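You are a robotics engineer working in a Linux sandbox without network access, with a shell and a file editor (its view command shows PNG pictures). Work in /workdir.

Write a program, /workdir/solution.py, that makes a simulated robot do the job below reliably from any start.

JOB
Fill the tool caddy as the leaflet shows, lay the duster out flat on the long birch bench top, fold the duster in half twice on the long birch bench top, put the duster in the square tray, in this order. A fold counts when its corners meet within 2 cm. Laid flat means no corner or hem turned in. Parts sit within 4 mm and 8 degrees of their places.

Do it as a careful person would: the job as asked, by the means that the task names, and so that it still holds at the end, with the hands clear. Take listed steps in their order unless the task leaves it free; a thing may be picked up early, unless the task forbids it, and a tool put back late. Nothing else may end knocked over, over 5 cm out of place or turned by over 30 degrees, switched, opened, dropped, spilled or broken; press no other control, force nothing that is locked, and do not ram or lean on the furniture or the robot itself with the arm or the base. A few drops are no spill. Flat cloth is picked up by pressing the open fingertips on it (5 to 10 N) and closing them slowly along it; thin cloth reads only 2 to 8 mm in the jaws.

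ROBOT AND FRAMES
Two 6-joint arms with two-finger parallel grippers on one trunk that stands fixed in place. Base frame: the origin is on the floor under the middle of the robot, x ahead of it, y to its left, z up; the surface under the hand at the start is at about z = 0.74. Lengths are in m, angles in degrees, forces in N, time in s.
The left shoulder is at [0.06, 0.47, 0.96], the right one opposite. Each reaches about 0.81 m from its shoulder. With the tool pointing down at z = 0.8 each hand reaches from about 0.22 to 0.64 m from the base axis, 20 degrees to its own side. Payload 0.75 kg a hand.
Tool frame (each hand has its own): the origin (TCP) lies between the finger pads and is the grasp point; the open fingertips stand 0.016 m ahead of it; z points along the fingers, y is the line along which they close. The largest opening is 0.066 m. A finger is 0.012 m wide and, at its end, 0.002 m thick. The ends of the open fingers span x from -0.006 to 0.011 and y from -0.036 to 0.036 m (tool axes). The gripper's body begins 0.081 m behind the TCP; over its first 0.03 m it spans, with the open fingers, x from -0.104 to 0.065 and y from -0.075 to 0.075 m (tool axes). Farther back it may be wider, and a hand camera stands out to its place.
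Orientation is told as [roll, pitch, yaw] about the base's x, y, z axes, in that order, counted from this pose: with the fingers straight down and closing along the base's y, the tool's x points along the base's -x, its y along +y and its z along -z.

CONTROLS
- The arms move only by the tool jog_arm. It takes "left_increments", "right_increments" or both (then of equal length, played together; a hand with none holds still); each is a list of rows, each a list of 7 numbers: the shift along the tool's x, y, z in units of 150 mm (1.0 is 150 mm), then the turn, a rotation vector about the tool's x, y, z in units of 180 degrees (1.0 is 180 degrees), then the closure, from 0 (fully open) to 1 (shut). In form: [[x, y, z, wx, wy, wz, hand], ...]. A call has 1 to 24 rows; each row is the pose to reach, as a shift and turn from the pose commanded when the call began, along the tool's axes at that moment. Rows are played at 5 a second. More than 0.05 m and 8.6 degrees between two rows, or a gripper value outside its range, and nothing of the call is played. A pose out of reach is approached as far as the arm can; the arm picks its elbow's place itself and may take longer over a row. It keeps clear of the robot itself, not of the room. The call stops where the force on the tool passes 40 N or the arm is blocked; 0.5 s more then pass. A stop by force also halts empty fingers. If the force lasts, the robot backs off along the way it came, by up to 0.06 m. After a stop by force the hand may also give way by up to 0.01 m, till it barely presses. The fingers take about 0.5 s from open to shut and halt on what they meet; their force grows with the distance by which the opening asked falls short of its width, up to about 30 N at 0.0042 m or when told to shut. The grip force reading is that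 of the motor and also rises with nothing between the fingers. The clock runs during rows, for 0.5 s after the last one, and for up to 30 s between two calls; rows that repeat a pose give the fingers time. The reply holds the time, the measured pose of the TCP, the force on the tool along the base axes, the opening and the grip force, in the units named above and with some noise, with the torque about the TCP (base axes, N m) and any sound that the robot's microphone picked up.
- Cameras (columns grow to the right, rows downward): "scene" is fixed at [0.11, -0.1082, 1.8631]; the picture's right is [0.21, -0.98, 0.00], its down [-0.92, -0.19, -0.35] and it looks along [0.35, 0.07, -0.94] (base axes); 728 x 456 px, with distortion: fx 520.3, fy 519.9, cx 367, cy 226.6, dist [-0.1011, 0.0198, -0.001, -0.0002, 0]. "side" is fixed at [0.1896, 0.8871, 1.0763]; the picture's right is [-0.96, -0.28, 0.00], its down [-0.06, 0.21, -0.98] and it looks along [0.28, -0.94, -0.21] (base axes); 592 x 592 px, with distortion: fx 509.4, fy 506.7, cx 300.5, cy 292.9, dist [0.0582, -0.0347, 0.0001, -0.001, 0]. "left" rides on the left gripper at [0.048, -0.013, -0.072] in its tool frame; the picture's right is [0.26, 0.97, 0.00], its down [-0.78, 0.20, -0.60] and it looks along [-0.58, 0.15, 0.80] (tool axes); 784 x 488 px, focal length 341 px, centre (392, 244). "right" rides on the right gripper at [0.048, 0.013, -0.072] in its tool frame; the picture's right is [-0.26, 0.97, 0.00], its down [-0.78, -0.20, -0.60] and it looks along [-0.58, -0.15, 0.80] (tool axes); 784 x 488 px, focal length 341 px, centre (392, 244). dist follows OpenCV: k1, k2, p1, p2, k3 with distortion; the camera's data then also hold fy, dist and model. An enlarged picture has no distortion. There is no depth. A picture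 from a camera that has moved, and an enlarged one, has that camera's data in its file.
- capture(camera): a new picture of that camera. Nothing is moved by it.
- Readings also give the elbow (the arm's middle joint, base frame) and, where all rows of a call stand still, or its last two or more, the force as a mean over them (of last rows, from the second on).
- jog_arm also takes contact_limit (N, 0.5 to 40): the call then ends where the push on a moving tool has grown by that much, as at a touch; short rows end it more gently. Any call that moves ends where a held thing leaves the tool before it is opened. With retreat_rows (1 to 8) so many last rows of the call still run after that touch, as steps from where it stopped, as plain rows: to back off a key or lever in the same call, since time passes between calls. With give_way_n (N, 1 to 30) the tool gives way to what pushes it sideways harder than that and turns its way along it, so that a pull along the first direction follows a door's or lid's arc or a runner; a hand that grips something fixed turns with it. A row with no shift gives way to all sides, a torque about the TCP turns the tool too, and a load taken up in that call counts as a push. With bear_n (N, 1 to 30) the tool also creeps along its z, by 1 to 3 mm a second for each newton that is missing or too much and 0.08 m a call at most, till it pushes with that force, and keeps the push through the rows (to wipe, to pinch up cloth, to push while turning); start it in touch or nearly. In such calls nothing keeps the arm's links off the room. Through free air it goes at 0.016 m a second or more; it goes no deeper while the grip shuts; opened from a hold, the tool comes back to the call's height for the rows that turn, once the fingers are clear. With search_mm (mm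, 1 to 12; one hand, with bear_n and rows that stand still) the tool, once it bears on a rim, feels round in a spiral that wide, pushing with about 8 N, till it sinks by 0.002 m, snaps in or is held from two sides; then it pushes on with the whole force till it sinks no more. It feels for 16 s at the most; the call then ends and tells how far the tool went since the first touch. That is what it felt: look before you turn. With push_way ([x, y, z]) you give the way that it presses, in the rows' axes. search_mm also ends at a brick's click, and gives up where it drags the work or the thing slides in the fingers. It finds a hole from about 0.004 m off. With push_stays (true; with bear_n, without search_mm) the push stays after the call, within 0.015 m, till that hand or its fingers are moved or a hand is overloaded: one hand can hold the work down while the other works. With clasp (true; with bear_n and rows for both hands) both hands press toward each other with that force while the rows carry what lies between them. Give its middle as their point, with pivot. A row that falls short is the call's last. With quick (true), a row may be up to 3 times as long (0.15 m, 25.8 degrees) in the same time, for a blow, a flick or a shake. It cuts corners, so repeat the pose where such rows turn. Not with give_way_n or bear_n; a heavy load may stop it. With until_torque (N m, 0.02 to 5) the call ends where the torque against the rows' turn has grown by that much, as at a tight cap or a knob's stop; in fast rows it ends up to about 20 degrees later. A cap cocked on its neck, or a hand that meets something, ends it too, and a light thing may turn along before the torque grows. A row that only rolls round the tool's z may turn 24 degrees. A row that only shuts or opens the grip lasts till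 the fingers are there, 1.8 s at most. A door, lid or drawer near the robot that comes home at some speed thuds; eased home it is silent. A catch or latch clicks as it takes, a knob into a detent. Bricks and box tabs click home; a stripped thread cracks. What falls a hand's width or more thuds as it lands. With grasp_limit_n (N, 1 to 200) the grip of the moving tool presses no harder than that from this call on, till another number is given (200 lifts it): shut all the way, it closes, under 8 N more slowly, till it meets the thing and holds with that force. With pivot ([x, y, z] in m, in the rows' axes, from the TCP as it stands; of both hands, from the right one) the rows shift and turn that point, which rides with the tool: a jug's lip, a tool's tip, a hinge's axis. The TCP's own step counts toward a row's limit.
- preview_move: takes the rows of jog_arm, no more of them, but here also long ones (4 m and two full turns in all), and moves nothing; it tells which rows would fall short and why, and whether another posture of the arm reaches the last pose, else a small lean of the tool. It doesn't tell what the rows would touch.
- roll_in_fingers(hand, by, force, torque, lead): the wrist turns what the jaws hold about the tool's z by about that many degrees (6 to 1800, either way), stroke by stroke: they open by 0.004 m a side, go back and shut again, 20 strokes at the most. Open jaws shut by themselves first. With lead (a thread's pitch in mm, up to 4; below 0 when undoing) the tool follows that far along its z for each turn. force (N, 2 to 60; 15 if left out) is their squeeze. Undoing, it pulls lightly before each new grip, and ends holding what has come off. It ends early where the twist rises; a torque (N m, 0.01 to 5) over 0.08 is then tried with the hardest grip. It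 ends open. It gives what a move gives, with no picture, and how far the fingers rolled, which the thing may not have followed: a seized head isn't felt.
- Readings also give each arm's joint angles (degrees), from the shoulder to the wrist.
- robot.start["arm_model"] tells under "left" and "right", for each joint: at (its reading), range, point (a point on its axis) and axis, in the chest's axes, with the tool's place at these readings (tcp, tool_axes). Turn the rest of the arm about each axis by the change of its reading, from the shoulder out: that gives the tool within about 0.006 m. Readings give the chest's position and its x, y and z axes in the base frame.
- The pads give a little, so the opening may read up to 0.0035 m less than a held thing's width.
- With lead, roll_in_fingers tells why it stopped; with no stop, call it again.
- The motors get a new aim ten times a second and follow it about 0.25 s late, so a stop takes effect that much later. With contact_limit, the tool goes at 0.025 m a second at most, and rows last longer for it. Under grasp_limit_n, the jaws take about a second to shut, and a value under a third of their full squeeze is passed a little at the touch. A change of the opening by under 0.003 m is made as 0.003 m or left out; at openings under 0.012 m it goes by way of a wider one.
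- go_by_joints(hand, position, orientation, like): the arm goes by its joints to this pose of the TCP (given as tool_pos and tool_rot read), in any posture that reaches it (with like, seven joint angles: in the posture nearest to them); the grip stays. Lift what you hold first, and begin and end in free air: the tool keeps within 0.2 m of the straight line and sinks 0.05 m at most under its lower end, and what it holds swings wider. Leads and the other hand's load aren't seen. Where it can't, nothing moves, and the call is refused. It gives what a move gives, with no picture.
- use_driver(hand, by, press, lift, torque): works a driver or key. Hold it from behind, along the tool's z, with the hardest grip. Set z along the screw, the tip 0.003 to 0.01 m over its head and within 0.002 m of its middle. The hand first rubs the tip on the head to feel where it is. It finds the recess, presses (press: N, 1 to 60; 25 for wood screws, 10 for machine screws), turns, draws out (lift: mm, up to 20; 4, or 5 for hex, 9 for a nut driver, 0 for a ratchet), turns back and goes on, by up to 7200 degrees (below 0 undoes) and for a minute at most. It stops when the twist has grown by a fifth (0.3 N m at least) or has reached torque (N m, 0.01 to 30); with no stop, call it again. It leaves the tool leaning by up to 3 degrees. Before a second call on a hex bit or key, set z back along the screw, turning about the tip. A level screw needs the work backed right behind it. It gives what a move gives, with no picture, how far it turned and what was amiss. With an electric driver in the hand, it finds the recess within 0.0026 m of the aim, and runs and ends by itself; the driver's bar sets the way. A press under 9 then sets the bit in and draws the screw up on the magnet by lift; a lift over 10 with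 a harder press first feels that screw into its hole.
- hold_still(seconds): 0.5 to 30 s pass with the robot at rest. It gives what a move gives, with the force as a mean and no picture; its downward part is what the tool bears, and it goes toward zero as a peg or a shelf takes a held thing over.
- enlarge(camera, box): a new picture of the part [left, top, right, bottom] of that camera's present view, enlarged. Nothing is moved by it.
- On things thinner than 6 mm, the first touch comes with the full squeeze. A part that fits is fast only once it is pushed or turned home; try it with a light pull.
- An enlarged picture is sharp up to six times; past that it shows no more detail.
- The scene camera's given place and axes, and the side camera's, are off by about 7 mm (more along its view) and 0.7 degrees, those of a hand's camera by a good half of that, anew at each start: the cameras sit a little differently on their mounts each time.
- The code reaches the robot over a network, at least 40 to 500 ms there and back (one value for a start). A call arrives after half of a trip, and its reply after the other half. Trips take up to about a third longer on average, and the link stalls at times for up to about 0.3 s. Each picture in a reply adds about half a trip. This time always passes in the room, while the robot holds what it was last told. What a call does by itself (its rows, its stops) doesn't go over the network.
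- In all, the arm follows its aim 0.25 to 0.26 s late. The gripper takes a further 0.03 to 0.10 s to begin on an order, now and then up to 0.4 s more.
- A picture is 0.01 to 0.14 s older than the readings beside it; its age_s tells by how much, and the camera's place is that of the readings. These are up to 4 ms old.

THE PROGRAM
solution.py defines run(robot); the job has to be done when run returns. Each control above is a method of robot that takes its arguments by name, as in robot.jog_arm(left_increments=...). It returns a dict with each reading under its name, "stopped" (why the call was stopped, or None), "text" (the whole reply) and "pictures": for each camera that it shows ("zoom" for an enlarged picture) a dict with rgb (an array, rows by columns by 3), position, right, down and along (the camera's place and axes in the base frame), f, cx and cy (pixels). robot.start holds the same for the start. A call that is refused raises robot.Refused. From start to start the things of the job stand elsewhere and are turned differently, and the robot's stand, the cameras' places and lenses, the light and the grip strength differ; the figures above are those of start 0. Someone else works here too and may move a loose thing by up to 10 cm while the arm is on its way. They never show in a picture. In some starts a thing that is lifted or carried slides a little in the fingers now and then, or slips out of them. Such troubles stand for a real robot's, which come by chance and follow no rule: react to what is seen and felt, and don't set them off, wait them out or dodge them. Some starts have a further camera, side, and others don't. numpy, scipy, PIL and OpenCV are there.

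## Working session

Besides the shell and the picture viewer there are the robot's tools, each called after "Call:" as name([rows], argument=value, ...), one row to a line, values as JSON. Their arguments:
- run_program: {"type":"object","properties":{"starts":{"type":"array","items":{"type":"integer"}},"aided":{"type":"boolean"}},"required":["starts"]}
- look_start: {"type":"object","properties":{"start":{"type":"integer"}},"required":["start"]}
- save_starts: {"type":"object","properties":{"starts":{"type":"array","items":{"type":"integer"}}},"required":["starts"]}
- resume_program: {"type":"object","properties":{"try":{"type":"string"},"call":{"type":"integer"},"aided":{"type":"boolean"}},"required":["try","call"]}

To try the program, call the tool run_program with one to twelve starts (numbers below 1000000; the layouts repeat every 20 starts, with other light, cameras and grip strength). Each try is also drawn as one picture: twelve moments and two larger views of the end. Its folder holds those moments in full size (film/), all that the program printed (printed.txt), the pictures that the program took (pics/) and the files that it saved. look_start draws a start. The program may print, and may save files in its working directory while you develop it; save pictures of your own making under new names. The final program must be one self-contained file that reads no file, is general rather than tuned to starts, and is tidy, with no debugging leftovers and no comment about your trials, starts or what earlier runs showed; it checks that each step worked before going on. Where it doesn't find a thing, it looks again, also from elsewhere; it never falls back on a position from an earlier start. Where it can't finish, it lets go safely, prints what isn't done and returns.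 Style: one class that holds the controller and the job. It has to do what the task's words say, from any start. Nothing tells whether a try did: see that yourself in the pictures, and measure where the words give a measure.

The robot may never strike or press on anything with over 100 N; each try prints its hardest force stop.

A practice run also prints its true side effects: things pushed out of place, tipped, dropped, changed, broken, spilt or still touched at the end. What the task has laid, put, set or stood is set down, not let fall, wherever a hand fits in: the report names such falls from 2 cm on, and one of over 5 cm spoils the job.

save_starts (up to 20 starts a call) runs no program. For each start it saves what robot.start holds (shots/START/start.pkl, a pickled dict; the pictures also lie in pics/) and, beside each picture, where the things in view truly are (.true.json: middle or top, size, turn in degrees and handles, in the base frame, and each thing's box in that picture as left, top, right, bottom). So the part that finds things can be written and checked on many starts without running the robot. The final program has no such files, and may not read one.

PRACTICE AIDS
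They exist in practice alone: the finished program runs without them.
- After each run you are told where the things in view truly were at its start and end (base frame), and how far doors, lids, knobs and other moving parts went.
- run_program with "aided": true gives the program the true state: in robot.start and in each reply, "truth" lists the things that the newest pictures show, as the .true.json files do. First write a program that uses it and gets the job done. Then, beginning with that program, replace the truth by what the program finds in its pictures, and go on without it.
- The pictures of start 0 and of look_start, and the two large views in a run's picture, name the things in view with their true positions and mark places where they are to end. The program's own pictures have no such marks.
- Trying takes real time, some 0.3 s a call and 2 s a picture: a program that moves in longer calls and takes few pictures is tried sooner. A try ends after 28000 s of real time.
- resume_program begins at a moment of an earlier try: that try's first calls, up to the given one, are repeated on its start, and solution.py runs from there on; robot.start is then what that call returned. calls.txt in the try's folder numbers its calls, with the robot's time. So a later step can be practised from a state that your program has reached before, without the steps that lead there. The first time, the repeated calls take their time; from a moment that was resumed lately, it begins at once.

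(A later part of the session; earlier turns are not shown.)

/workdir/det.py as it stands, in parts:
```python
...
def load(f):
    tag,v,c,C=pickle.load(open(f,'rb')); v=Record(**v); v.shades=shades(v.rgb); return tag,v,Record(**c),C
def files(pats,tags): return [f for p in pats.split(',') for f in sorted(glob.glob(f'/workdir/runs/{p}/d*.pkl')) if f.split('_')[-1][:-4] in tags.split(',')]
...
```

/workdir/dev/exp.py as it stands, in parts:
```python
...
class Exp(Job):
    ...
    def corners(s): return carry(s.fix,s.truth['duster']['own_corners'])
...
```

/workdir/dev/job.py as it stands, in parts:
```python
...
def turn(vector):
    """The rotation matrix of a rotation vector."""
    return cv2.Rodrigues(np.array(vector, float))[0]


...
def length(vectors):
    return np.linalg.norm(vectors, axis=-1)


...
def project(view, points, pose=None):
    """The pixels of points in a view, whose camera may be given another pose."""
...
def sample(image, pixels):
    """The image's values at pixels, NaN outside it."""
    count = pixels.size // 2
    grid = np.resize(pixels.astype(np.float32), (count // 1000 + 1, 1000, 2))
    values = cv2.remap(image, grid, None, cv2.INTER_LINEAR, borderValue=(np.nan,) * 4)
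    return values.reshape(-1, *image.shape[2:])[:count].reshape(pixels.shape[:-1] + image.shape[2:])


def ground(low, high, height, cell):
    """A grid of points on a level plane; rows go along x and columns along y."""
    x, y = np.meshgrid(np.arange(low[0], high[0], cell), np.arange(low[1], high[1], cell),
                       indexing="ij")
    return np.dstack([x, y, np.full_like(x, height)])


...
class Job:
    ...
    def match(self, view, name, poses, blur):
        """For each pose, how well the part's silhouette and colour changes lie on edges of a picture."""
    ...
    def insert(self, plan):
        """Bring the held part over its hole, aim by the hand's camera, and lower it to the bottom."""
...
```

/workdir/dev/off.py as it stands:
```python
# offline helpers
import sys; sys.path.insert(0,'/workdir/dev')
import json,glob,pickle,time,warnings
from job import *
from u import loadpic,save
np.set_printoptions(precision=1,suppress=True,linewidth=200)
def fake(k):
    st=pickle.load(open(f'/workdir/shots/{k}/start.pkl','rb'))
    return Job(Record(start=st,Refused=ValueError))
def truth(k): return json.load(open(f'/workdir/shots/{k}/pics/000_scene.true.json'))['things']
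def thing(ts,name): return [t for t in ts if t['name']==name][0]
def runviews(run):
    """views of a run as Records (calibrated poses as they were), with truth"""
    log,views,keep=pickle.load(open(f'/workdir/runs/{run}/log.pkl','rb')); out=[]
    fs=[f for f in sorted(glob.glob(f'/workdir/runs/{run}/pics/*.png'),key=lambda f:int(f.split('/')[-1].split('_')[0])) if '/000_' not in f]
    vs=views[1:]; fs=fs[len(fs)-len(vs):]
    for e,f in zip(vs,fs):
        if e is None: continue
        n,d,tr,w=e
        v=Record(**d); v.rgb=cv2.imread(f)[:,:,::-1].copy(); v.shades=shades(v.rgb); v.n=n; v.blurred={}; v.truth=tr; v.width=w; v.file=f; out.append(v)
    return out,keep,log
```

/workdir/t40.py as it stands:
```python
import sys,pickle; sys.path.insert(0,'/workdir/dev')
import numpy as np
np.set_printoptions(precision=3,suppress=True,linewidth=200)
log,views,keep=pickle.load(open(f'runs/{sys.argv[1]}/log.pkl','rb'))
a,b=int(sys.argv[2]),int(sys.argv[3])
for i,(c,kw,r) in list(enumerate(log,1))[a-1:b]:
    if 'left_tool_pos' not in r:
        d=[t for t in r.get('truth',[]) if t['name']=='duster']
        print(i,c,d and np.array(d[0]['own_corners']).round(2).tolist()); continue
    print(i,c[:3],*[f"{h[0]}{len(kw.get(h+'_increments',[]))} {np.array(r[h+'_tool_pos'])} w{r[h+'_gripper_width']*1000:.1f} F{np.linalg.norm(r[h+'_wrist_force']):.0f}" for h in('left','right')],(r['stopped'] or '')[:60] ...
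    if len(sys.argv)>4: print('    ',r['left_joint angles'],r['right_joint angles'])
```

```bash
cd /workdir; python t40.py 076_start182 343 366 | cut -c1-200; cat > t48.py <<'E'
# fold-2: what the pinch does to the right end's corners
import sys,glob,re,ast,pickle,numpy as np
np.set_printoptions(linewidth=200,precision=1,suppress=True)
for pat in sys.argv[1].split(','):
  for d in sorted(glob.glob(f'runs/{pat}_*')):
    od=None; H=[]; u=None; k=None; P=None
    for l in open(d+'/out.txt'):
        m=re.match(r'\[(\d+) .*?\] (\S+) ?(.*)',l)
        if not m: continue
        n,w,rest=m.groups()
        if w=='MEET': C=np.array(ast.literal_eval(rest[rest.index('[['):]))
        if w=='MEET' and rest.startswith('flat'):
            near=np.argsort(C[:,0])[:2]; far=np.argsort(C[:,0])[2:]
            od=[far[C[far,1].argmin()],near[C[near,1].argmin()],near[C[near,1].argmax()],far[C[far,1].argmax()]]
        if w=='see' and '[[' in rest and od is not None: last=np.array(ast.literal_eval(rest[rest.index('[['):rest.index(']]')+2]))[od]
        if w=='pinch': P=rest.split()[2:]
        if w=='held' and '[[' in rest and od is not None: H.append(np.array(ast.literal_eval(rest[rest.index('[['):rest.index(']]')+2]))[od])
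        if w=='hem' and 'sides' not in rest: hem=int(rest.split()[0]); k=len(H); u=None; S=last; PP=P
        if w=='under' and 'drift' not in rest: u,adv=int(rest.split()[0]),int(rest.split()[2])
        if w=='MEET' and rest.startswith('raw2') and k and u: W=C[od]
        if w=='MEET' and rest.startswith('fold_across') and k and u:
            C=C[od]; D=C-C[0]; h=H[k-1:]; k=None
            if abs(S[2]-S[3]).max()>25: continue
            print(d[5:8],d.split('start')[1],'ids',od[2],od[3],'p',PP[0],PP[1],PP[3],'w',PP[-1],'hem',hem,'U-L',(S[2]-S[3]).tolist(),'move U',(h[0][2]-S[2]).tolist(),'L',(h[0][3]-S[3]).tolist(),'raw',(W[2:]-W[0]).tolist(),'end',D[2:].tolist(),'spread',D[3,1]-D[2,1])
E
python t48.py 072,073,076
```

```text
343 enlarge [[0.55, -0.32, 0.74], [0.56, -0.04, 0.75], [0.27, -0.02, 0.74], [0.26, -0.31, 0.75]]
344 jog l19 [ 0.272 -0.068  0.8  ] w27.8 F3 r19 [ 0.278 -0.278  0.813] w27.8 F4 
345 jog l6 [ 0.271 -0.067  0.765] w27.8 F3 r6 [ 0.282 -0.282  0.773] w27.8 F4 
346 jog l18 [ 0.274 -0.071  0.756] w21.1 F6 r18 [ 0.282 -0.282  0.768] w11.5 F4 stopped in row 11 (right hand): the force on the tool passed
347 jog l3 [ 0.275 -0.07   0.756] w1.5 F12 r3 [ 0.292 -0.278  0.767] w1.9 F32 
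348 jog l1 [ 0.275 -0.068  0.756] w1.5 F10 r1 [ 0.291 -0.278  0.767] w1.9 F14 
349 jog l9 [ 0.273 -0.07   0.761] w1.5 F27 r9 [ 0.27  -0.299  0.771] w1.9 F16 
350 enlarge [[0.53, -0.33, 0.74], [0.55, -0.04, 0.75], [0.3, -0.03, 0.77], [0.27, -0.31, 0.77]]
351 jog l7 [ 0.28  -0.059  0.843] w1.5 F16 r7 [ 0.275 -0.286  0.85 ] w1.9 F18 
352 enlarge [[0.5, -0.33, 0.74], [0.52, -0.04, 0.75], [0.3, -0.02, 0.85], [0.28, -0.3, 0.84]]
353 jog l6 [ 0.281 -0.058  0.891] w1.5 F24 r6 [ 0.276 -0.282  0.895] w1.9 F26 
354 enlarge [[0.46, -0.32, 0.74], [0.49, -0.04, 0.75], [0.31, -0.02, 0.9], [0.28, -0.3, 0.89]]
355 jog l4 [ 0.283 -0.057  0.89 ] w1.5 F2 r4 [ 0.279 -0.278  0.891] w1.9 F2 stopped in row 4 (right hand): the force on the tool passed 
356 jog l4 [ 0.286 -0.052  0.892] w1.5 F3 r4 [ 0.283 -0.274  0.889] w1.9 F3 stopped in row 4 (left hand): the force on the tool passed i
357 jog l4 [ 0.287 -0.052  0.888] w1.5 F17 r4 [ 0.284 -0.276  0.887] w1.9 F29 
358 enlarge [[0.45, -0.32, 0.74], [0.49, -0.04, 0.75], [0.31, -0.01, 0.9], [0.28, -0.29, 0.88]]
359 jog l6 [ 0.286 -0.049  0.878] w1.5 F13 r6 [ 0.285 -0.273  0.874] w1.9 F3 stopped in row 5 (right hand): the force on the tool passed 
360 jog l6 [ 0.291 -0.046  0.875] w1.5 F7 r6 [ 0.289 -0.269  0.867] w1.9 F1 stopped in row 6 (right hand): the force on the tool passed 
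361 jog l6 [ 0.291 -0.046  0.872] w1.5 F35 r6 [ 0.289 -0.271  0.865] w1.9 F39 
362 enlarge [[0.44, -0.32, 0.74], [0.49, -0.04, 0.75], [0.32, -0.0, 0.88], [0.29, -0.28, 0.86]]
363 jog l23 [ 0.299 -0.043  0.874] w1.5 F2 r23 [ 0.295 -0.267  0.866] w1.9 F6 stopped in row 4 (left hand): the force on the tool passed i
364 jog l22 [ 0.429 -0.068  0.767] w1.5 F3 r22 [ 0.41  -0.282  0.774] w1.9 F7 
365 enlarge [[0.44, -0.32, 0.74], [0.49, -0.04, 0.75], [0.42, -0.03, 0.76], [0.4, -0.29, 0.77]]
366 jog l8 [ 0.457 -0.074  0.764] w1.5 F11 r8 [ 0.424 -0.288  0.767] w1.9 F3 
072 138 ids 1 0 p 0 43 3/180 w 1.9 hem 24 U-L [-12, -16, 19] move U [-6, 12, 13] L [-14, 11, 2] raw [[-44, 7, 2], [-12, 20, 10]] end [[-35, 10, 2], [-8, 20, 5]] spread 10
072 140 ids 1 2 p 1 44 3/180 w 2.2 hem 24 U-L [-1, -6, 1] move U [-22, 19, 20] L [-19, 15, 15] raw [[-17, -8, 3], [-9, 15, 11]] end [[-2, -7, 6], [-2, 16, 5]] spread 23
072 141 ids 0 1 p 1 49 3/-180 w 1.9 hem 26 U-L [-3, 2, 1] move U [-35, -10, 43] L [-17, 15, 2] raw [[-26, -6, 7], [-5, 29, 7]] end [[-18, 2, 4], [-2, 37, 7]] spread 35
072 143 ids 3 2 p 2 47 3/-180 w 2.4 hem 31 U-L [-15, -3, 0] move U [-19, -21, 40] L [-14, 10, 7] raw [[-16, 0, 3], [-14, 4, 3]] end [[-14, 1, 3], [-3, 6, 2]] spread 5
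072 144 ids 3 0 p 0 37 3/180 w 2.3 hem 24 U-L [3, 2, 3] move U [-20, 19, 4] L [-21, 19, 7] raw [[-1, 1, 4], [-14, 14, 6]] end [[0, 2, 3], [-5, 13, 3]] spread 11
072 144 ids 0 1 p 1 33 3/-180 w 2.0 hem 33 U-L [11, 7, 11] move U [-28, 4, 42] L [-22, 23, 0] raw [[-9, 6, 5], [-48, 83, 5]] end [[-1, 12, 5], [-9, 37, 13]] spread 25
072 145 ids 0 1 p 1 47 3/-180 w 1.9 hem 29 U-L [-6, -1, 1] move U [-16, 21, 11] L [-25, 22, 0] raw [[-9, 1, 15], [-16, 7, 13]] end [[-6, 0, 7], [-7, 9, 9]] spread 9
072 146 ids 2 1 p 1 47 3/-180 w 9.5 hem 25 U-L [7, -3, 1] move U [-5, 8, 21] L [-5, 12, -3] raw [[-3, 27, 9], [12, 216, 6]] end [[-10, 29, 6], [15, 210, 0]] spread 181
072 147 ids 1 0 p 1 48 3/-180 w 3.3 hem 36 U-L [-11, -9, 3] move U [-5, 17, 15] L [-8, 11, 3] raw [[-9, 9, 8], [0, 18, 19]] end [[-8, 10, 5], [2, 13, 11]] spread 3
072 153 ids 0 3 p 3 41 3/-180 w 2.2 hem 32 U-L [1, 4, 5] move U [-12, 15, 32] L [-24, 28, 0] raw [[-5, 2, 3], [-6, 20, 18]] end [[-4, 2, 1], [3, 24, 10]] spread 22
073 142 ids 3 2 p 2 36 3/-180 w 2.2 hem 31 U-L [5, -7, 0] move U [-16, 25, 25] L [-20, 23, 13] raw [[-3, 2, 2], [-8, 8, 6]] end [[2, 6, 1], [-4, 9, 5]] spread 3
073 160 ids 3 0 p 0 39 3/-180 w 2.0 hem 35 U-L [6, -24, 12] move U [-13, 15, 7] L [-13, 15, 26] raw [[-22, 31, 2], [-10, 10, 17]] end [[-13, 20, 4], [-14, 3, 21]] spread -17
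073 161 ids 3 0 p 0 47 3/-180 w 2.0 hem 33 U-L [-4, -11, 9] move U [-7, 24, -5] L [-15, 16, -5] raw [[-1, 8, 1], [-3, 16, 9]] end [[4, 10, -1], [2, 22, 5]] spread 12
073 161 ids 1 2 p 1 44 3/-180 w 2.4 hem 28 U-L [-8, -7, 2] move U [-19, 16, 18] L [-17, 15, 13] raw [[-2, -23, 1], [9, -8, 7]] end [[6, -20, 3], [14, -6, 7]] spread 14
073 163 ids 0 1 p 1 39 3/-180 w 1.9 hem 32 U-L [6, -7, 3] move U [-16, 18, 11] L [-15, 15, 14] raw [[-14, 3, 11], [-17, 5, 13]] end [[-13, 3, 11], [-16, 5, 12]] spread 2
073 163 ids 3 0 p 0 46 3/-180 w 1.9 hem 25 U-L [-9, -12, 0] move U [-16, -2, 43] L [-19, 10, 19] raw [[-19, -6, 14], [-16, 4, 8]] end [[-16, -4, 13], [-8, 6, 5]] spread 10
073 167 ids 2 3 p 3 43 3/-180 w 2.3 hem 31 U-L [5, 2, 0] move U [-14, 24, 6] L [-19, 24, 0] raw [[5, -4, 5], [-6, 13, 18]] end [[4, -4, 3], [7, 6, 2]] spread 10
073 167 ids 3 2 p 3 33 3/-180 w 2.5 hem 30 U-L [-13, -11, 5] move U [-22, 9, 11] L [-23, 0, 16] raw [[-41, 72, 12], [-44, 97, 10]] end [[-66, 45, 22], [-69, 94, 5]] spread 49
073 168 ids 1 0 p 0 47 3/-180 w 2.8 hem 32 U-L [-1, -8, 4] move U [-18, -8, 30] L [-28, -2, 41] raw [[-12, -2, 2], [-13, 6, 15]] end [[-3, 2, 3], [-4, 7, 12]] spread 5
073 173 ids 3 0 p 0 50 3/-180 w 3.0 hem 41 U-L [3, -15, -1] move U [-31, 16, 20] L [-29, 11, 30] raw [[-11, -21, 0], [-7, -16, 1]] end [[-10, -21, 3], [-5, -15, 3]] spread 6
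076 180 ids 0 3 p 3 32 3/-180 w 2.1 hem 25 U-L [12, -4, -1] move U [-25, 26, 12] L [-25, 20, 8] raw [[-11, -31, -2], [-18, -8, 6]] end [[-3, -26, -2], [-8, -4, 2]] spread 22
076 182 ids 3 0 p 0 47 3/-180 w 2.2 hem 32 U-L [8, -6, 13] move U [-21, 15, 21] L [-11, 14, 23] raw [[-6, -13, 5], [-12, 2, 19]] end [[5, -12, 0], [-6, 1, 14]] spread 13
076 184 ids 1 2 p 2 44 3/-180 w 2.5 hem 27 U-L [7, -3, 10] move U [-10, 12, 10] L [-12, 12, 6] raw [[-3, -3, 0], [-13, 10, 13]] end [[-5, -5, -1], [0, 8, 10]] spread 13
076 184 ids 2 1 p 1 31 3/180 w 1.9 hem 34 U-L [12, -7, 1] move U [-33, 16, 40] L [-22, 8, 20] raw [[-18, -31, 7], [-17, 3, 14]] end [[-10, -26, 2], [-4, 13, 12]] spread 39
076 187 ids 3 0 p 0 46 3/-180 w 2.1 hem 28 U-L [10, -4, 8] move U [-16, 18, 19] L [-20, 17, 10] raw [[8, -14, 0], [-8, -12, 9]] end [[20, -8, 1], [-2, -11, 6]] spread -3
076 189 ids 1 0 p 1 55 3/-180 w 2.1 hem 30 U-L [3, -9, 0] move U [-10, 17, 19] L [-6, 13, 23] raw [[1, -9, 2], [0, 5, 4]] end [[2, -11, 2], [5, -6, 4]] spread 5
076 193 ids 0 1 p 1 41 3/-180 w 2.4 hem 25 U-L [8, -1, 1] move U [-36, -3, 54] L [-32, -2, 37] raw [[-9, 3, 4], [-14, 31, 27]] end [[-4, 5, 12], [-10, 27, 17]] spread 22
076 198 ids 3 2 p 2 52 3/180 w 2.2 hem 32 U-L [12, -8, 7] move U [-6, -9, 21] L [-10, 7, 26] raw [[7, -10, 5], [-6, -7, 21]] end [[7, -10, 0], [-2, -9, 15]] spread 1
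```

```bash
cd /workdir; python - <<'E'
import sys,pickle,glob,re; sys.path.insert(0,'/workdir/dev')
import numpy as np
log,views,keep=pickle.load(open('runs/076_start182/log.pkl','rb'))
for i in (330,345,347,349,353,361,364,366):
    r=log[i-1][2]; print(i,r.get('left_tool_rot'),r.get('right_tool_rot'))
E
grep -c "other arm" runs/07[0-6]_*/out.txt | grep -v ":0"; grep -n "pinch" runs/076_start182/out.txt | sed -n 8,12p; grep -n "def gripper" -A16 parts/*.py | cut -d- -f3- ; grep -n "def eased" -A14 parts/10_motion.py; grep -n "def pointing" -A8 parts/00_head.py
```

```text
330 [5.0, -0.2, -93.8] [-3.9, 32.1, -100.0]
345 [6.0, -20.4, -112.1] [2.0, -32.0, 95.7]
347 [6.2, -21.1, -111.8] [1.7, -33.0, 95.5]
349 [3.1, 1.0, -109.6] [3.0, 1.1, 95.6]
353 [2.3, 2.3, -107.8] [3.3, -2.3, 95.7]
361 [2.6, 4.7, -107.0] [0.9, -4.1, 94.0]
364 [15.4, -18.8, -91.5] [4.4, 1.7, 59.4]
366 [21.6, -26.0, -93.7] [4.6, 1.1, 58.3]
runs/076_start182/out.txt:5
100:[333 534s 894r] pinch right corner 3 38 lean 28/0 w 1.9
111:[348 560s 937r] pinch left corner 2 38 lean 21/-15 w 1.5
112:[348 560s 937r] pinch right corner 3 25 lean 28/-165 w 1.9
149:[402 667s 1192r] pinch right corner 0 47 lean 3/-180 w 2.2
172:[445 769s 1443r] pinch right corner 1 8 lean 14/-180 w 1.9
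parts/40_caddy.py:10:    def gripper(self, width):
        """Points on the outside of the gripper, in the tool's frame."""
        fingers = [(x, side * (width / 2 + out), FINGERTIP - back)
                   for back in np.linspace(0, 0.07, 9) for side in (-1, 1)
                   for x in np.linspace(-0.004 - 0.35 * back, 0.007 + 0.3 * back, 3)
                   for out in (0, 0.001 + 0.36 * back)]
        gap = product([0], np.linspace(-width / 2, width / 2, 7), [FINGERTIP])
        rail = product((-0.024, 0.034), np.linspace(-0.08, 0.08, 9), (-0.068, -0.1))
        camera = product((0.04, 0.07), (-0.027, 0, 0.027), (-0.066, -0.098))
        motor = product((-0.12, -0.09, -0.06), (-0.025, 0, 0.025), (-0.09, -0.14))
        wrist = [0.055 * spoke - back * UP for spoke in circle(8) for back in (0.15, 0.24)]
        return np.array([*fingers, *gap, *rail, *camera, *motor, *wrist])

    def clearance(self, points, name=None, berth=0.0):
        """How far sets of points stay from all on the bench but the named part, with a berth round the tray."""
        caddy, board, tray = (carry(np.linalg.inv(pose), points) for pose in (self.caddy, self.board, self.tray))
        heights = points[..., 2]
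137:    def eased(self, hand, pose, pivot=0.0, margin=-0.04):
138-        """The pose, tilted outward about a point of the tool's axis until it is within reach."""
139-        point = carry(pose, pivot * UP)
140-        outward = unit(at_height(point - self.links[hand].shoulder, 0))
141-        best = (-np.inf, pose)
142-        for tilt in range(80):
143-            axes = turn(np.cross(outward, UP) * tilt * DEGREE) @ pose[:3, :3]
144-            tilted = frame(point - pivot * axes[:, 2], axes)
145-            slack = self.slack(hand, tilted)
146-            if slack > best[0]:
147-                best = (slack, tilted)
148-            if slack > margin:
149-                break
150-        if self.inverse(hand, best[1])[2] < JOINT_LOW[2] - 0.08:
151-            return self.eased(hand, shifted(pose, -0.01 * outward), pivot, margin)
129:def pointing(yaw=0.0, lean=0.0, roll=0.0):
130-    """Tool axes with the fingers down, leaning toward the heading yaw."""
131-    return turn([0, 0, yaw]) @ turn([0, -lean, 0]) @ turn([roll, 0, 0]) @ FINGERS_DOWN
132-
133-
134-def length(vectors):
135-    return np.linalg.norm(vectors, axis=-1)
136-
137-
```

```bash
cd /workdir; python det.py '076_*' raw2,pre2 8 0.8; grep -h "pinch right" runs/07[36]_*/out.txt -B1 | grep -A1 "pinch left" | grep "pinch right" | awk '{print $10}' | cut -d/ -f2 | sort -n | uniq -c | tr '\n' ' '
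```

```text
      1 -180       2 -165       1 -75       5 -30       2 -15       2 -0     268 0      14 15       7 30       2 75       1 150 
```

View /workdir/v/a.png

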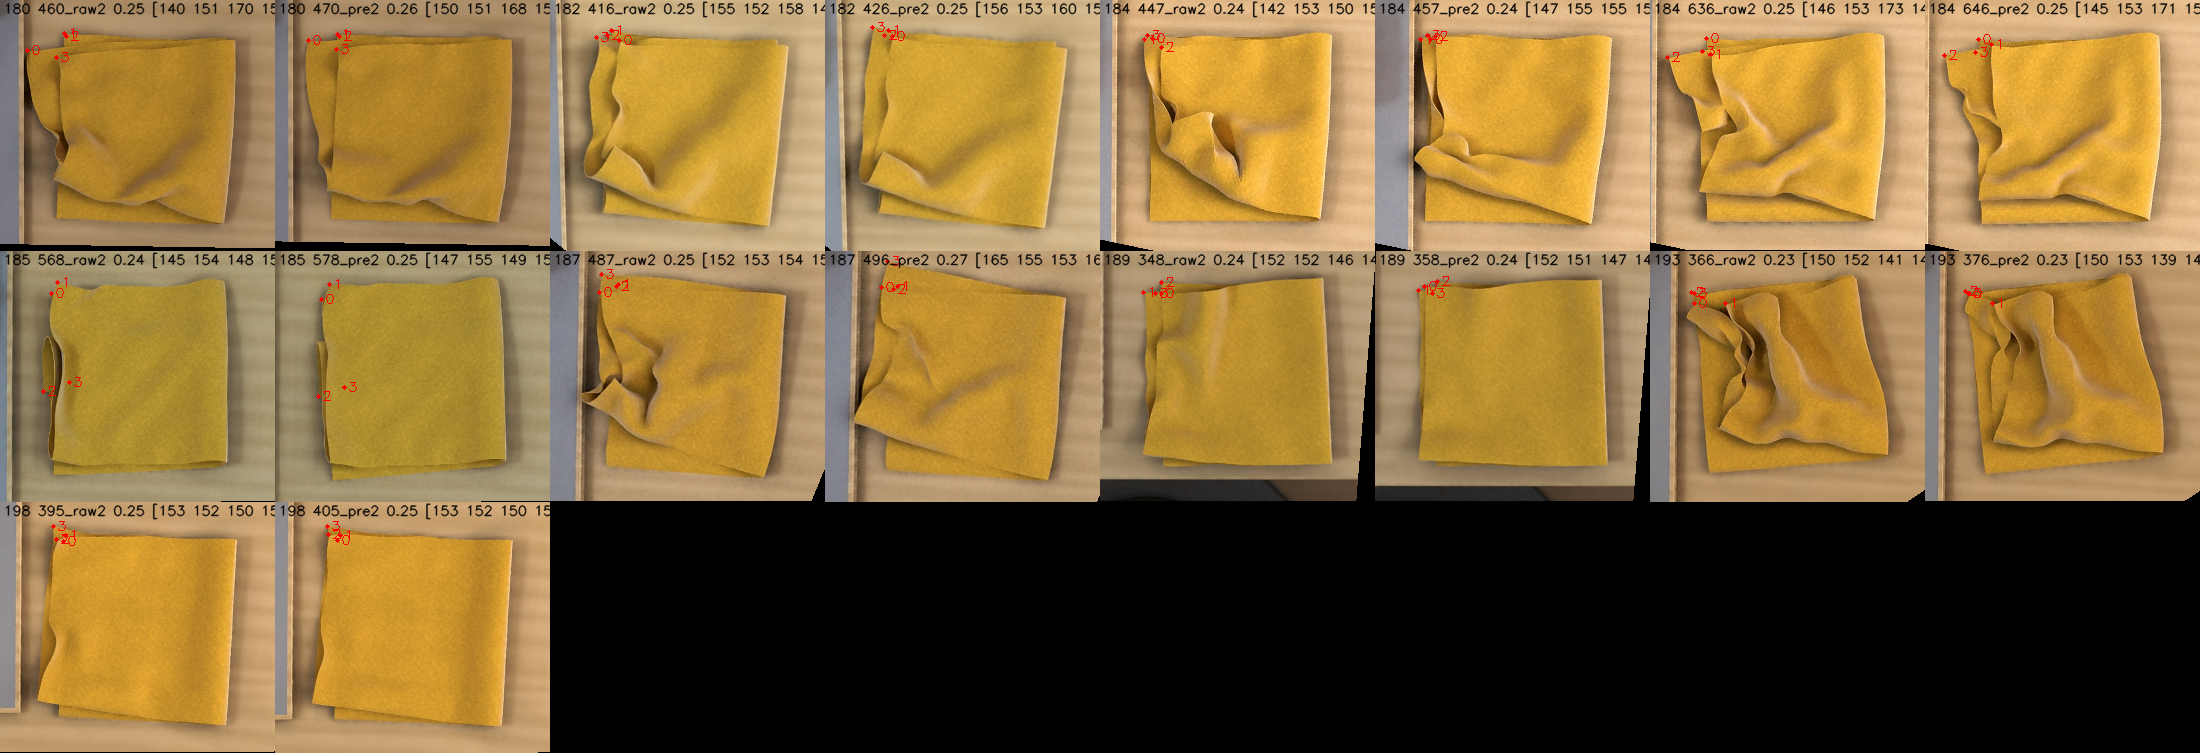

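```bash
cd /workdir; cat > t49.py <<'E'
import sys; sys.path.insert(0,'/workdir/dev')
from det import *
from scipy import ndimage
def lines_of(v,c,thr=.03):
    half=np.ptp(c.outline,axis=0)[:2]/2+.02; low,high=c.middle[:2]-half,c.middle[:2]+half
    grid=ground(low,high,BENCH+.003,.0008)
    light=np.nan_to_num(sample(v.shades,project(v,grid)))@(1/6,-1/3,1)
    xx,xy,yy=(4*ndimage.gaussian_filter(light,2,o) for o in((2,0),(1,1),(0,2)))
    ridge=(xx+yy)/2+np.hypot((xx-yy)/2,xy)
    return grid[(ridge>thr)&(ridge>.75*ndimage.maximum_filter(ridge,5))]
if __name__=='__main__':
  for f in files(sys.argv[1],sys.argv[2]):
    tag,v,c,C=load(f)
    if abs(c.share-.485)>.06: continue
    D=length(C[:,None]-C)+np.eye(4); e=D.min(1).max()
    out=[]
    for thr in(.03,.015):
        L=lines_of(v,c,thr); ins=((c.corners[3]-L)@turn(c.yaw*UP)*CORNERS[3])[:,:2]
        k=(ins[:,0]>.02)&(ins[:,0]<.12)&(ins[:,1]>.02)&(ins[:,1]<.27)
        out+=[len(np.unique(np.round(ins[k,1]/.005)))*5, int(np.percentile(ins[k,0],90)*1000) if k.any() else 0]
    if out[2]>30 or e>.03: print(f.split('runs/')[1][:-4],round(e*1000),out)
E
python t49.py '076_*,073_*,072_*' raw1,pre1,away
```

```text
076_start182/d576_raw1 29 [60, 41, 110, 41]
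076_start182/d588_pre1 31 [0, 0, 0, 0]
076_start182/d694_raw1 57 [240, 64, 255, 64]
076_start182/d711_pre1 47 [250, 57, 255, 58]
076_start182/d729_fold_away 29 [30, 69, 50, 83]
076_start183/d634_raw1 45 [55, 49, 100, 52]
076_start183/d651_pre1 48 [80, 58, 110, 65]
076_start183/d667_fold_away 47 [75, 70, 135, 70]
076_start185/d523_raw1 76 [175, 87, 255, 88]
076_start185/d538_pre1 78 [215, 87, 255, 89]
076_start185/d541_fold_away 78 [210, 87, 255, 89]
076_start187/d360_raw1 50 [120, 79, 245, 71]
076_start187/d376_pre1 22 [35, 79, 60, 90]
076_start187/d393_fold_away 19 [40, 93, 75, 104]
076_start187/d460_pre1 13 [0, 0, 40, 107]
076_start191/d722_raw1 17 [205, 107, 245, 107]
076_start191/d737_pre1 11 [220, 107, 245, 107]
076_start191/d740_fold_away 11 [215, 107, 245, 107]
073_start160/d654_raw1 31 [0, 0, 30, 111]
073_start161/d592_raw1 32 [50, 92, 105, 101]
073_start161/d607_pre1 21 [30, 81, 120, 107]
073_start161/d617_fold_away 20 [25, 78, 100, 104]
073_start161/d763_fold_away 22 [0, 0, 45, 98]
073_start161/d948_raw1 58 [70, 86, 130, 99]
073_start161/d963_pre1 34 [70, 22, 95, 44]
073_start161/d973_fold_away 32 [65, 22, 120, 22]
073_start163/d362_raw1 21 [60, 21, 80, 21]
073_start163/d377_pre1 24 [60, 22, 85, 22]
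073_start163/d387_fold_away 24 [55, 21, 80, 21]
073_start163/d711_raw1 23 [65, 22, 100, 23]
073_start163/d726_pre1 16 [105, 24, 130, 24]
073_start163/d742_fold_away 15 [105, 24, 120, 24]
073_start164/d365_raw1 26 [10, 22, 35, 112]
073_start164/d396_fold_away 24 [10, 22, 35, 117]
073_start164/d883_raw1 58 [255, 93, 255, 102]
073_start164/d898_pre1 59 [245, 104, 255, 104]
073_start164/d908_fold_away 59 [240, 99, 255, 106]
073_start166/d679_raw1 35 [10, 28, 85, 28]
073_start166/d694_pre1 36 [15, 29, 125, 28]
073_start166/d704_fold_away 34 [5, 91, 95, 88]
073_start167/d311_raw1 13 [65, 112, 70, 112]
073_start167/d520_raw1 60 [90, 101, 165, 106]
073_start167/d536_pre1 33 [65, 44, 110, 96]
073_start167/d555_fold_away 41 [40, 24, 110, 99]
073_start173/d429_raw1 36 [10, 27, 95, 87]
073_start173/d447_pre1 20 [0, 0, 75, 109]
073_start173/d464_fold_away 18 [5, 20, 90, 104]
073_start173/d787_raw1 33 [245, 51, 250, 52]
073_start173/d804_pre1 16 [0, 0, 35, 117]
073_start173/d816_fold_away 15 [0, 0, 50, 108]
073_start178/d489_raw1 33 [170, 67, 170, 71]
073_start178/d506_pre1 34 [175, 65, 175, 85]
073_start178/d524_fold_away 39 [170, 61, 170, 66]
073_start178/d626_raw1 44 [50, 35, 90, 35]
073_start178/d641_pre1 40 [45, 33, 90, 32]
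073_start178/d657_fold_away 40 [35, 33, 85, 61]
073_start178/d874_raw1 63 [255, 54, 255, 54]
073_start178/d889_pre1 40 [0, 0, 0, 0]
073_start178/d905_fold_away 38 [0, 0, 5, 90]
072_start138/d642_raw1 33 [5, 22, 5, 22]
072_start140/d524_raw1 104 [95, 85, 95, 87]
072_start140/d539_pre1 102 [85, 86, 85, 87]
072_start140/d549_fold_away 104 [85, 75, 90, 87]
072_start141/d441_fold_away 21 [25, 116, 40, 116]
072_start143/d550_pre1 15 [60, 20, 80, 21]
072_start144/d364_raw1 10 [0, 0, 55, 53]
072_start144/d714_raw1 32 [15, 34, 70, 47]
072_start146/d515_raw1 54 [235, 59, 255, 58]
072_start148/d436_raw1 29 [65, 113, 80, 112]
072_start148/d455_pre1 28 [70, 101, 80, 102]
072_start148/d473_fold_away 27 [75, 85, 85, 104]
072_start153/d427_raw1 20 [145, 37, 215, 38]
072_start153/d445_pre1 12 [80, 35, 175, 37]
072_start153/d455_fold_away 9 [75, 35, 170, 36]
072_start153/d598_raw1 16 [95, 112, 110, 112]
072_start153/d616_pre1 23 [70, 117, 100, 117]
072_start153/d626_fold_away 23 [50, 119, 80, 119]
```

```bash
cd /workdir; cat > t50.py <<'E'
# fetch: far hem, lay-down and overhang
import sys,glob,re,ast,numpy as np
for pat in sys.argv[1].split(','):
  for d in sorted(glob.glob(f'runs/{pat}_*')):
    Ls=open(d+'/out.txt').read().split('\n'); dr=[]; out=[]
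    import pickle; keep=pickle.load(open(d+'/cal.pkl','rb'))[1]; bx=keep['board'][0,3]
    for i,l in enumerate(Ls):
        w=l.split('] ',1)[-1]
        if w.startswith('held'): H=l
        if w.startswith('draw'): dr.append(w)
        if w.startswith('under'): dr=[]
        if w.startswith('see') and dr:
            g=lambda l:np.array(ast.literal_eval(l[l.index('[['):l.index(']]')+2])); q=lambda l:np.array(ast.literal_eval(l[l.index('quad')+5:l.index('sides')].strip()))
            out.append(f"n{len(dr)} F{q(H)[:1:-1,0].tolist()} h{np.sort(g(H)[:,2])[2:].tolist()}>F{q(l)[:1:-1,0].tolist()} near{q(l)[:2,0].tolist()} {w.split()[1]}"); dr=[]
    if out: print(d[5:],round(bx,2),' | '.join(out))
E
python t50.py 076,073
```

```text
076_start180 0.45 n2 F[137, 120] h[181, 186]>F[135, 124] near[-8, 0] 0.44 | n1 F[181, 166] h[2, 8]>F[192, 181] near[19, 26] 0.54
076_start182 0.4 n2 F[100, 157] h[2, 235]>F[75, 163] near[-39, -4] 0.5 | n2 F[155, 149] h[6, 165]>F[141, 157] near[-8, 14] 0.49 | n2 F[167, 168] h[173, 176]>F[167, 168] near[0, -6] 0.57
076_start183 0.45 n3 F[167, 146] h[158, 194]>F[163, 146] near[16, -15] 0.51 | n3 F[94, 122] h[58, 224]>F[47, 137] near[-49, -7] 0.4
076_start184 0.39 n4 F[145, 115] h[19, 230]>F[67, 152] near[-22, -16] 0.44 | n4 F[100, 123] h[11, 182]>F[56, 129] near[-71, -16] 0.46
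076_start187 0.46 n2 F[178, 183] h[1, 149]>F[171, 188] near[19, -22] 0.58 | n4 F[191, 150] h[119, 189]>F[187, 152] near[8, -22] 0.57
076_start189 0.46 n4 F[146, 70] h[119, 144]>F[142, 75] near[-14, -57] 0.43
076_start191 0.46 n2 F[127, 114] h[99, 241]>F[132, 98] near[-8, -39] 0.45 | n3 F[96, 153] h[14, 206]>F[77, 164] near[-47, 5] 0.42 | n3 F[121, 75] h[216, 225]>F[120, 76] near[-51, -49] 0.47 | n3 F[121, 99] h[201, 213]>F[120, 89] near[-7, -29] 0.41
076_start193 0.46 n3 F[184, 181] h[1, 12]>F[184, 182] near[-26, -4] 0.65 | n2 F[177, 181] h[152, 179]>F[177, 179] near[-2, 1] 0.58
076_start198 0.46 n2 F[138, 153] h[87, 168]>F[125, 159] near[-17, 4] 0.49 | n3 F[92, 116] h[139, 193]>F[87, 116] near[-30, -15] 0.4 | n3 F[121, 101] h[182, 240]>F[116, 97] near[-18, -21] 0.41 | n2 F[119, 116] h[201, 252]>F[121, 102] near[-25, -17] 0.42 | n2 F[132, 147] h[83, 235]>F[119, 155] near[-6, -12] 0.48
073_start142 0.4 n2 F[182, 186] h[62, 143]>F[177, 189] near[-3, -2] 0.61 | n4 F[157, 149] h[152, 180]>F[156, 135] near[2, 33] 0.4 | n3 F[174, 187] h[27, 211]>F[174, 185] near[2, -31] 0.6 | n2 F[168, 187] h[131, 171]>F[166, 186] near[-9, 10] 0.53 | n2 F[185, 166] h[154, 189]>F[175, 175] near[9, -7] 0.57
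073_start160 0.45 n2 F[171, 166] h[106, 178]>F[166, 175] near[8, -2] 0.56 | n2 F[180, 178] h[146, 183]>F[176, 177] near[11, -8] 0.58 | n4 F[137, 143] h[122, 198]>F[127, 151] near[-36, 23] 0.47 | n2 F[177, 179] h[114, 165]>F[175, 180] near[14, 3] 0.55
073_start161 0.45 n3 F[122, 73] h[196, 222]>F[121, 78] near[-51, -60] 0.52 | n4 F[139, 91] h[136, 237]>F[144, 74] near[-40, -70] 0.55 | n4 F[138, 110] h[143, 232]>F[144, 94] near[-28, -43] 0.51 | n2 F[139, 146] h[34, 211]>F[114, 168] near[-13, -24] 0.5 | n4 F[113, 136] h[29, 205]>F[92, 141] near[-4, 23] 0.4
073_start164 0.39 n2 F[104, 145] h[4, 202]>F[101, 148] near[-19, -8] 0.48 | n2 F[177, 177] h[143, 182]>F[179, 174] near[2, 1] 0.58
073_start166 0.4 n2 F[163, 135] h[8, 122]>F[161, 143] near[1, 6] 0.49
073_start167 0.46 n2 F[182, 177] h[12, 144]>F[181, 182] near[7, 10] 0.57 | n2 F[179, 176] h[23, 178]>F[181, 176] near[1, 0] 0.56 | n4 F[181, 163] h[125, 144]>F[176, 164] near[11, -12] 0.57 | n2 F[185, 185] h[34, 136]>F[184, 190] near[25, 29] 0.52
073_start168 0.46 n4 F[153, 109] h[1, 208]>F[172, 94] near[13, -36] 0.46 | n3 F[112, 105] h[184, 234]>F[113, 97] near[-30, -50] 0.47 | n3 F[123, 128] h[18, 193]>F[106, 141] near[-41, -2] 0.48 | n3 F[173, 197] h[71, 116]>F[175, 189] near[-21, 1] 0.62 | n3 F[112, 93] h[175, 189]>F[111, 92] near[-35, -58] 0.46
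073_start173 0.45 n3 F[175, 179] h[29, 158]>F[171, 186] near[-5, 18] 0.56 | n1 F[179, 171] h[11, 15]>F[182, 175] near[27, 25] 0.49 | n2 F[173, 207] h[73, 147]>F[174, 205] near[-18, 15] 0.62 | n2 F[182, 183] h[151, 175]>F[182, 182] near[-1, 3] 0.59 | n3 F[178, 163] h[77, 197]>F[167, 163] near[1, -34] 0.57
073_start178 0.46 n2 F[97, 106] h[213, 232]>F[97, 101] near[-49, -21] 0.44 | n3 F[143, 147] h[145, 169]>F[144, 143] near[-3, -4] 0.49
```

```bash
cd /workdir; cat > t51.py <<'E'
import sys; sys.path.insert(0,'/workdir/dev')
from t49 import *
rows=[]
for f in files(sys.argv[1],'across,away'):
    tag,v,c,C=load(f)
    if abs(c.share-.25)>.045 or tag=='fold_away': continue
    e=length(C[:,None]-C).max()*1000; e2=length((C[:,None]-C)[...,:2]).max()*1000
    L=lines_of(v,c); ins=((c.corners[[3,0]]-L[:,None])@turn(c.yaw*UP)*CORNERS[[3,0]])[...,:2]
    i=(ins.min(-1)*(ins.max(-1)<.04)).max(0,initial=0)*1000
    rows.append((tag,e,f"{f.split('runs/')[1].replace('_start',' ')[:12]} {tag[:4]} e {e:.0f}/{e2:.0f} sh {c.share:.3f} sides {(c.sides*1000).round().astype(int)} gaps {(c.gaps*1000).round().astype(int)} inset {i.round()}"))
for r in sorted(rows):
    if r[1]<42: print(r[2])
E
python t51.py '076_*,073_*,072_*,071_*,070_*'
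```

```text
073 167/d377 fold e 10/10 sh 0.257 sides [154 151 154 153] gaps [6 6 5 7] inset [12. 12.]
072 144/d424 fold e 14/14 sh 0.248 sides [150 152 149 151] gaps [3 3 3 2] inset [15. 12.]
072 143/d608 fold e 14/14 sh 0.245 sides [150 151 151 149] gaps [3 5 3 7] inset [14. 21.]
072 145/d442 fold e 15/14 sh 0.247 sides [150 152 151 149] gaps [3 7 2 5] inset [19. 28.]
073 168/d429 fold e 16/10 sh 0.250 sides [149 155 149 151] gaps [3 5 4 5] inset [10. 17.]
076 189/d361 fold e 17/17 sh 0.245 sides [152 151 147 147] gaps [5 3 4 6] inset [5. 3.]
073 142/d438 fold e 17/16 sh 0.255 sides [152 155 155 151] gaps [5 4 3 9] inset [16. 15.]
076 198/d408 fold e 18/14 sh 0.251 sides [153 152 150 154] gaps [11  3  2  3] inset [6. 9.]
076 184/d468 fold e 18/14 sh 0.245 sides [147 154 152 153] gaps [8 6 3 7] inset [15. 30.]
072 147/d555 fold e 19/17 sh 0.257 sides [152 154 155 153] gaps [6 4 5 8] inset [16. 21.]
073 163/d575 fold e 21/17 sh 0.252 sides [152 152 153 151] gaps [4 5 5 8] inset [13. 16.]
073 163/d784 fold e 21/16 sh 0.253 sides [149 156 159 149] gaps [ 6 13  6 11] inset [20. 26.]
076 182/d437 fold e 21/16 sh 0.258 sides [156 152 162 152] gaps [20  6  6  6] inset [18. 17.]
073 161/d805 fold e 22/22 sh 0.253 sides [151 154 156 148] gaps [4 3 4 9] inset [16. 13.]
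076 187/d499 fold e 23/23 sh 0.268 sides [164 155 153 166] gaps [29  6  6  6] inset [ 5. 27.]
072 140/d696 fold e 23/23 sh 0.258 sides [152 153 158 150] gaps [4 5 4 4] inset [28. 13.]
073 173/d861 fold e 23/23 sh 0.252 sides [151 154 153 150] gaps [8 5 4 8] inset [ 8. 12.]
073 161/d667 fold e 25/25 sh 0.255 sides [149 152 155 154] gaps [3 4 3 7] inset [19. 23.]
072 153/d498 fold e 26/24 sh 0.244 sides [148 151 154 148] gaps [ 4 11  3  2] inset [22. 22.]
076 180/d481 fold e 26/26 sh 0.260 sides [152 152 169 151] gaps [12  8  5  8] inset [26. 19.]
076 193/d387 fold e 33/29 sh 0.235 sides [151 152 140 149] gaps [4 6 6 5] inset [39. 22.]
073 160/d725 fold e 36/36 sh 0.253 sides [151 154 157 150] gaps [ 6  4  4 10] inset [23. 29.]
072 138/d714 fold e 36/36 sh 0.259 sides [158 157 159 149] gaps [3 9 6 8] inset [27. 30.]
072 141/d488 fold e 39/38 sh 0.255 sides [159 150 161 145] gaps [13 10  4  5] inset [31. 28.]
072 144/d780 fold e 40/38 sh 0.256 sides [151 154 157 154] gaps [4 6 3 6] inset [26. 23.]
076 184/d659 fold e 41/39 sh 0.253 sides [146 153 173 151] gaps [ 5 11  3  7] inset [39. 31.]
076 198/d425 put_ e 12/10 sh 0.233 sides [144 144 151 149] gaps [9 2 5 4] inset [4. 5.]
073 167/d394 put_ e 14/14 sh 0.233 sides [144 146 149 147] gaps [4 5 2 5] inset [15.  9.]
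076 189/d378 put_ e 18/18 sh 0.238 sides [145 147 153 150] gaps [5 1 4 9] inset [5. 3.]
072 144/d441 put_ e 18/18 sh 0.228 sides [143 141 152 145] gaps [6 3 3 2] inset [19. 12.]
073 173/d878 put_ e 18/18 sh 0.235 sides [147 144 152 148] gaps [8 3 4 6] inset [ 9. 12.]
076 184/d483 put_ e 19/16 sh 0.224 sides [139 145 149 146] gaps [6 4 3 4] inset [16. 24.]
073 168/d447 put_ e 20/18 sh 0.234 sides [147 144 151 146] gaps [5 4 3 5] inset [17. 17.]
072 145/d459 put_ e 21/20 sh 0.239 sides [148 144 157 148] gaps [11  3  6  4] inset [22. 24.]
073 161/d820 put_ e 24/24 sh 0.238 sides [151 142 158 145] gaps [6 2 3 8] inset [23. 21.]
072 143/d625 put_ e 24/24 sh 0.242 sides [154 145 156 148] gaps [8 3 4 3] inset [24. 25.]
073 163/d591 put_ e 24/22 sh 0.242 sides [148 144 150 157] gaps [12  3  4  4] inset [16. 20.]
073 142/d453 put_ e 29/29 sh 0.240 sides [150 143 161 146] gaps [7 2 6 7] inset [27. 26.]
072 147/d570 put_ e 30/30 sh 0.238 sides [149 144 156 147] gaps [6 2 3 6] inset [25. 20.]
```

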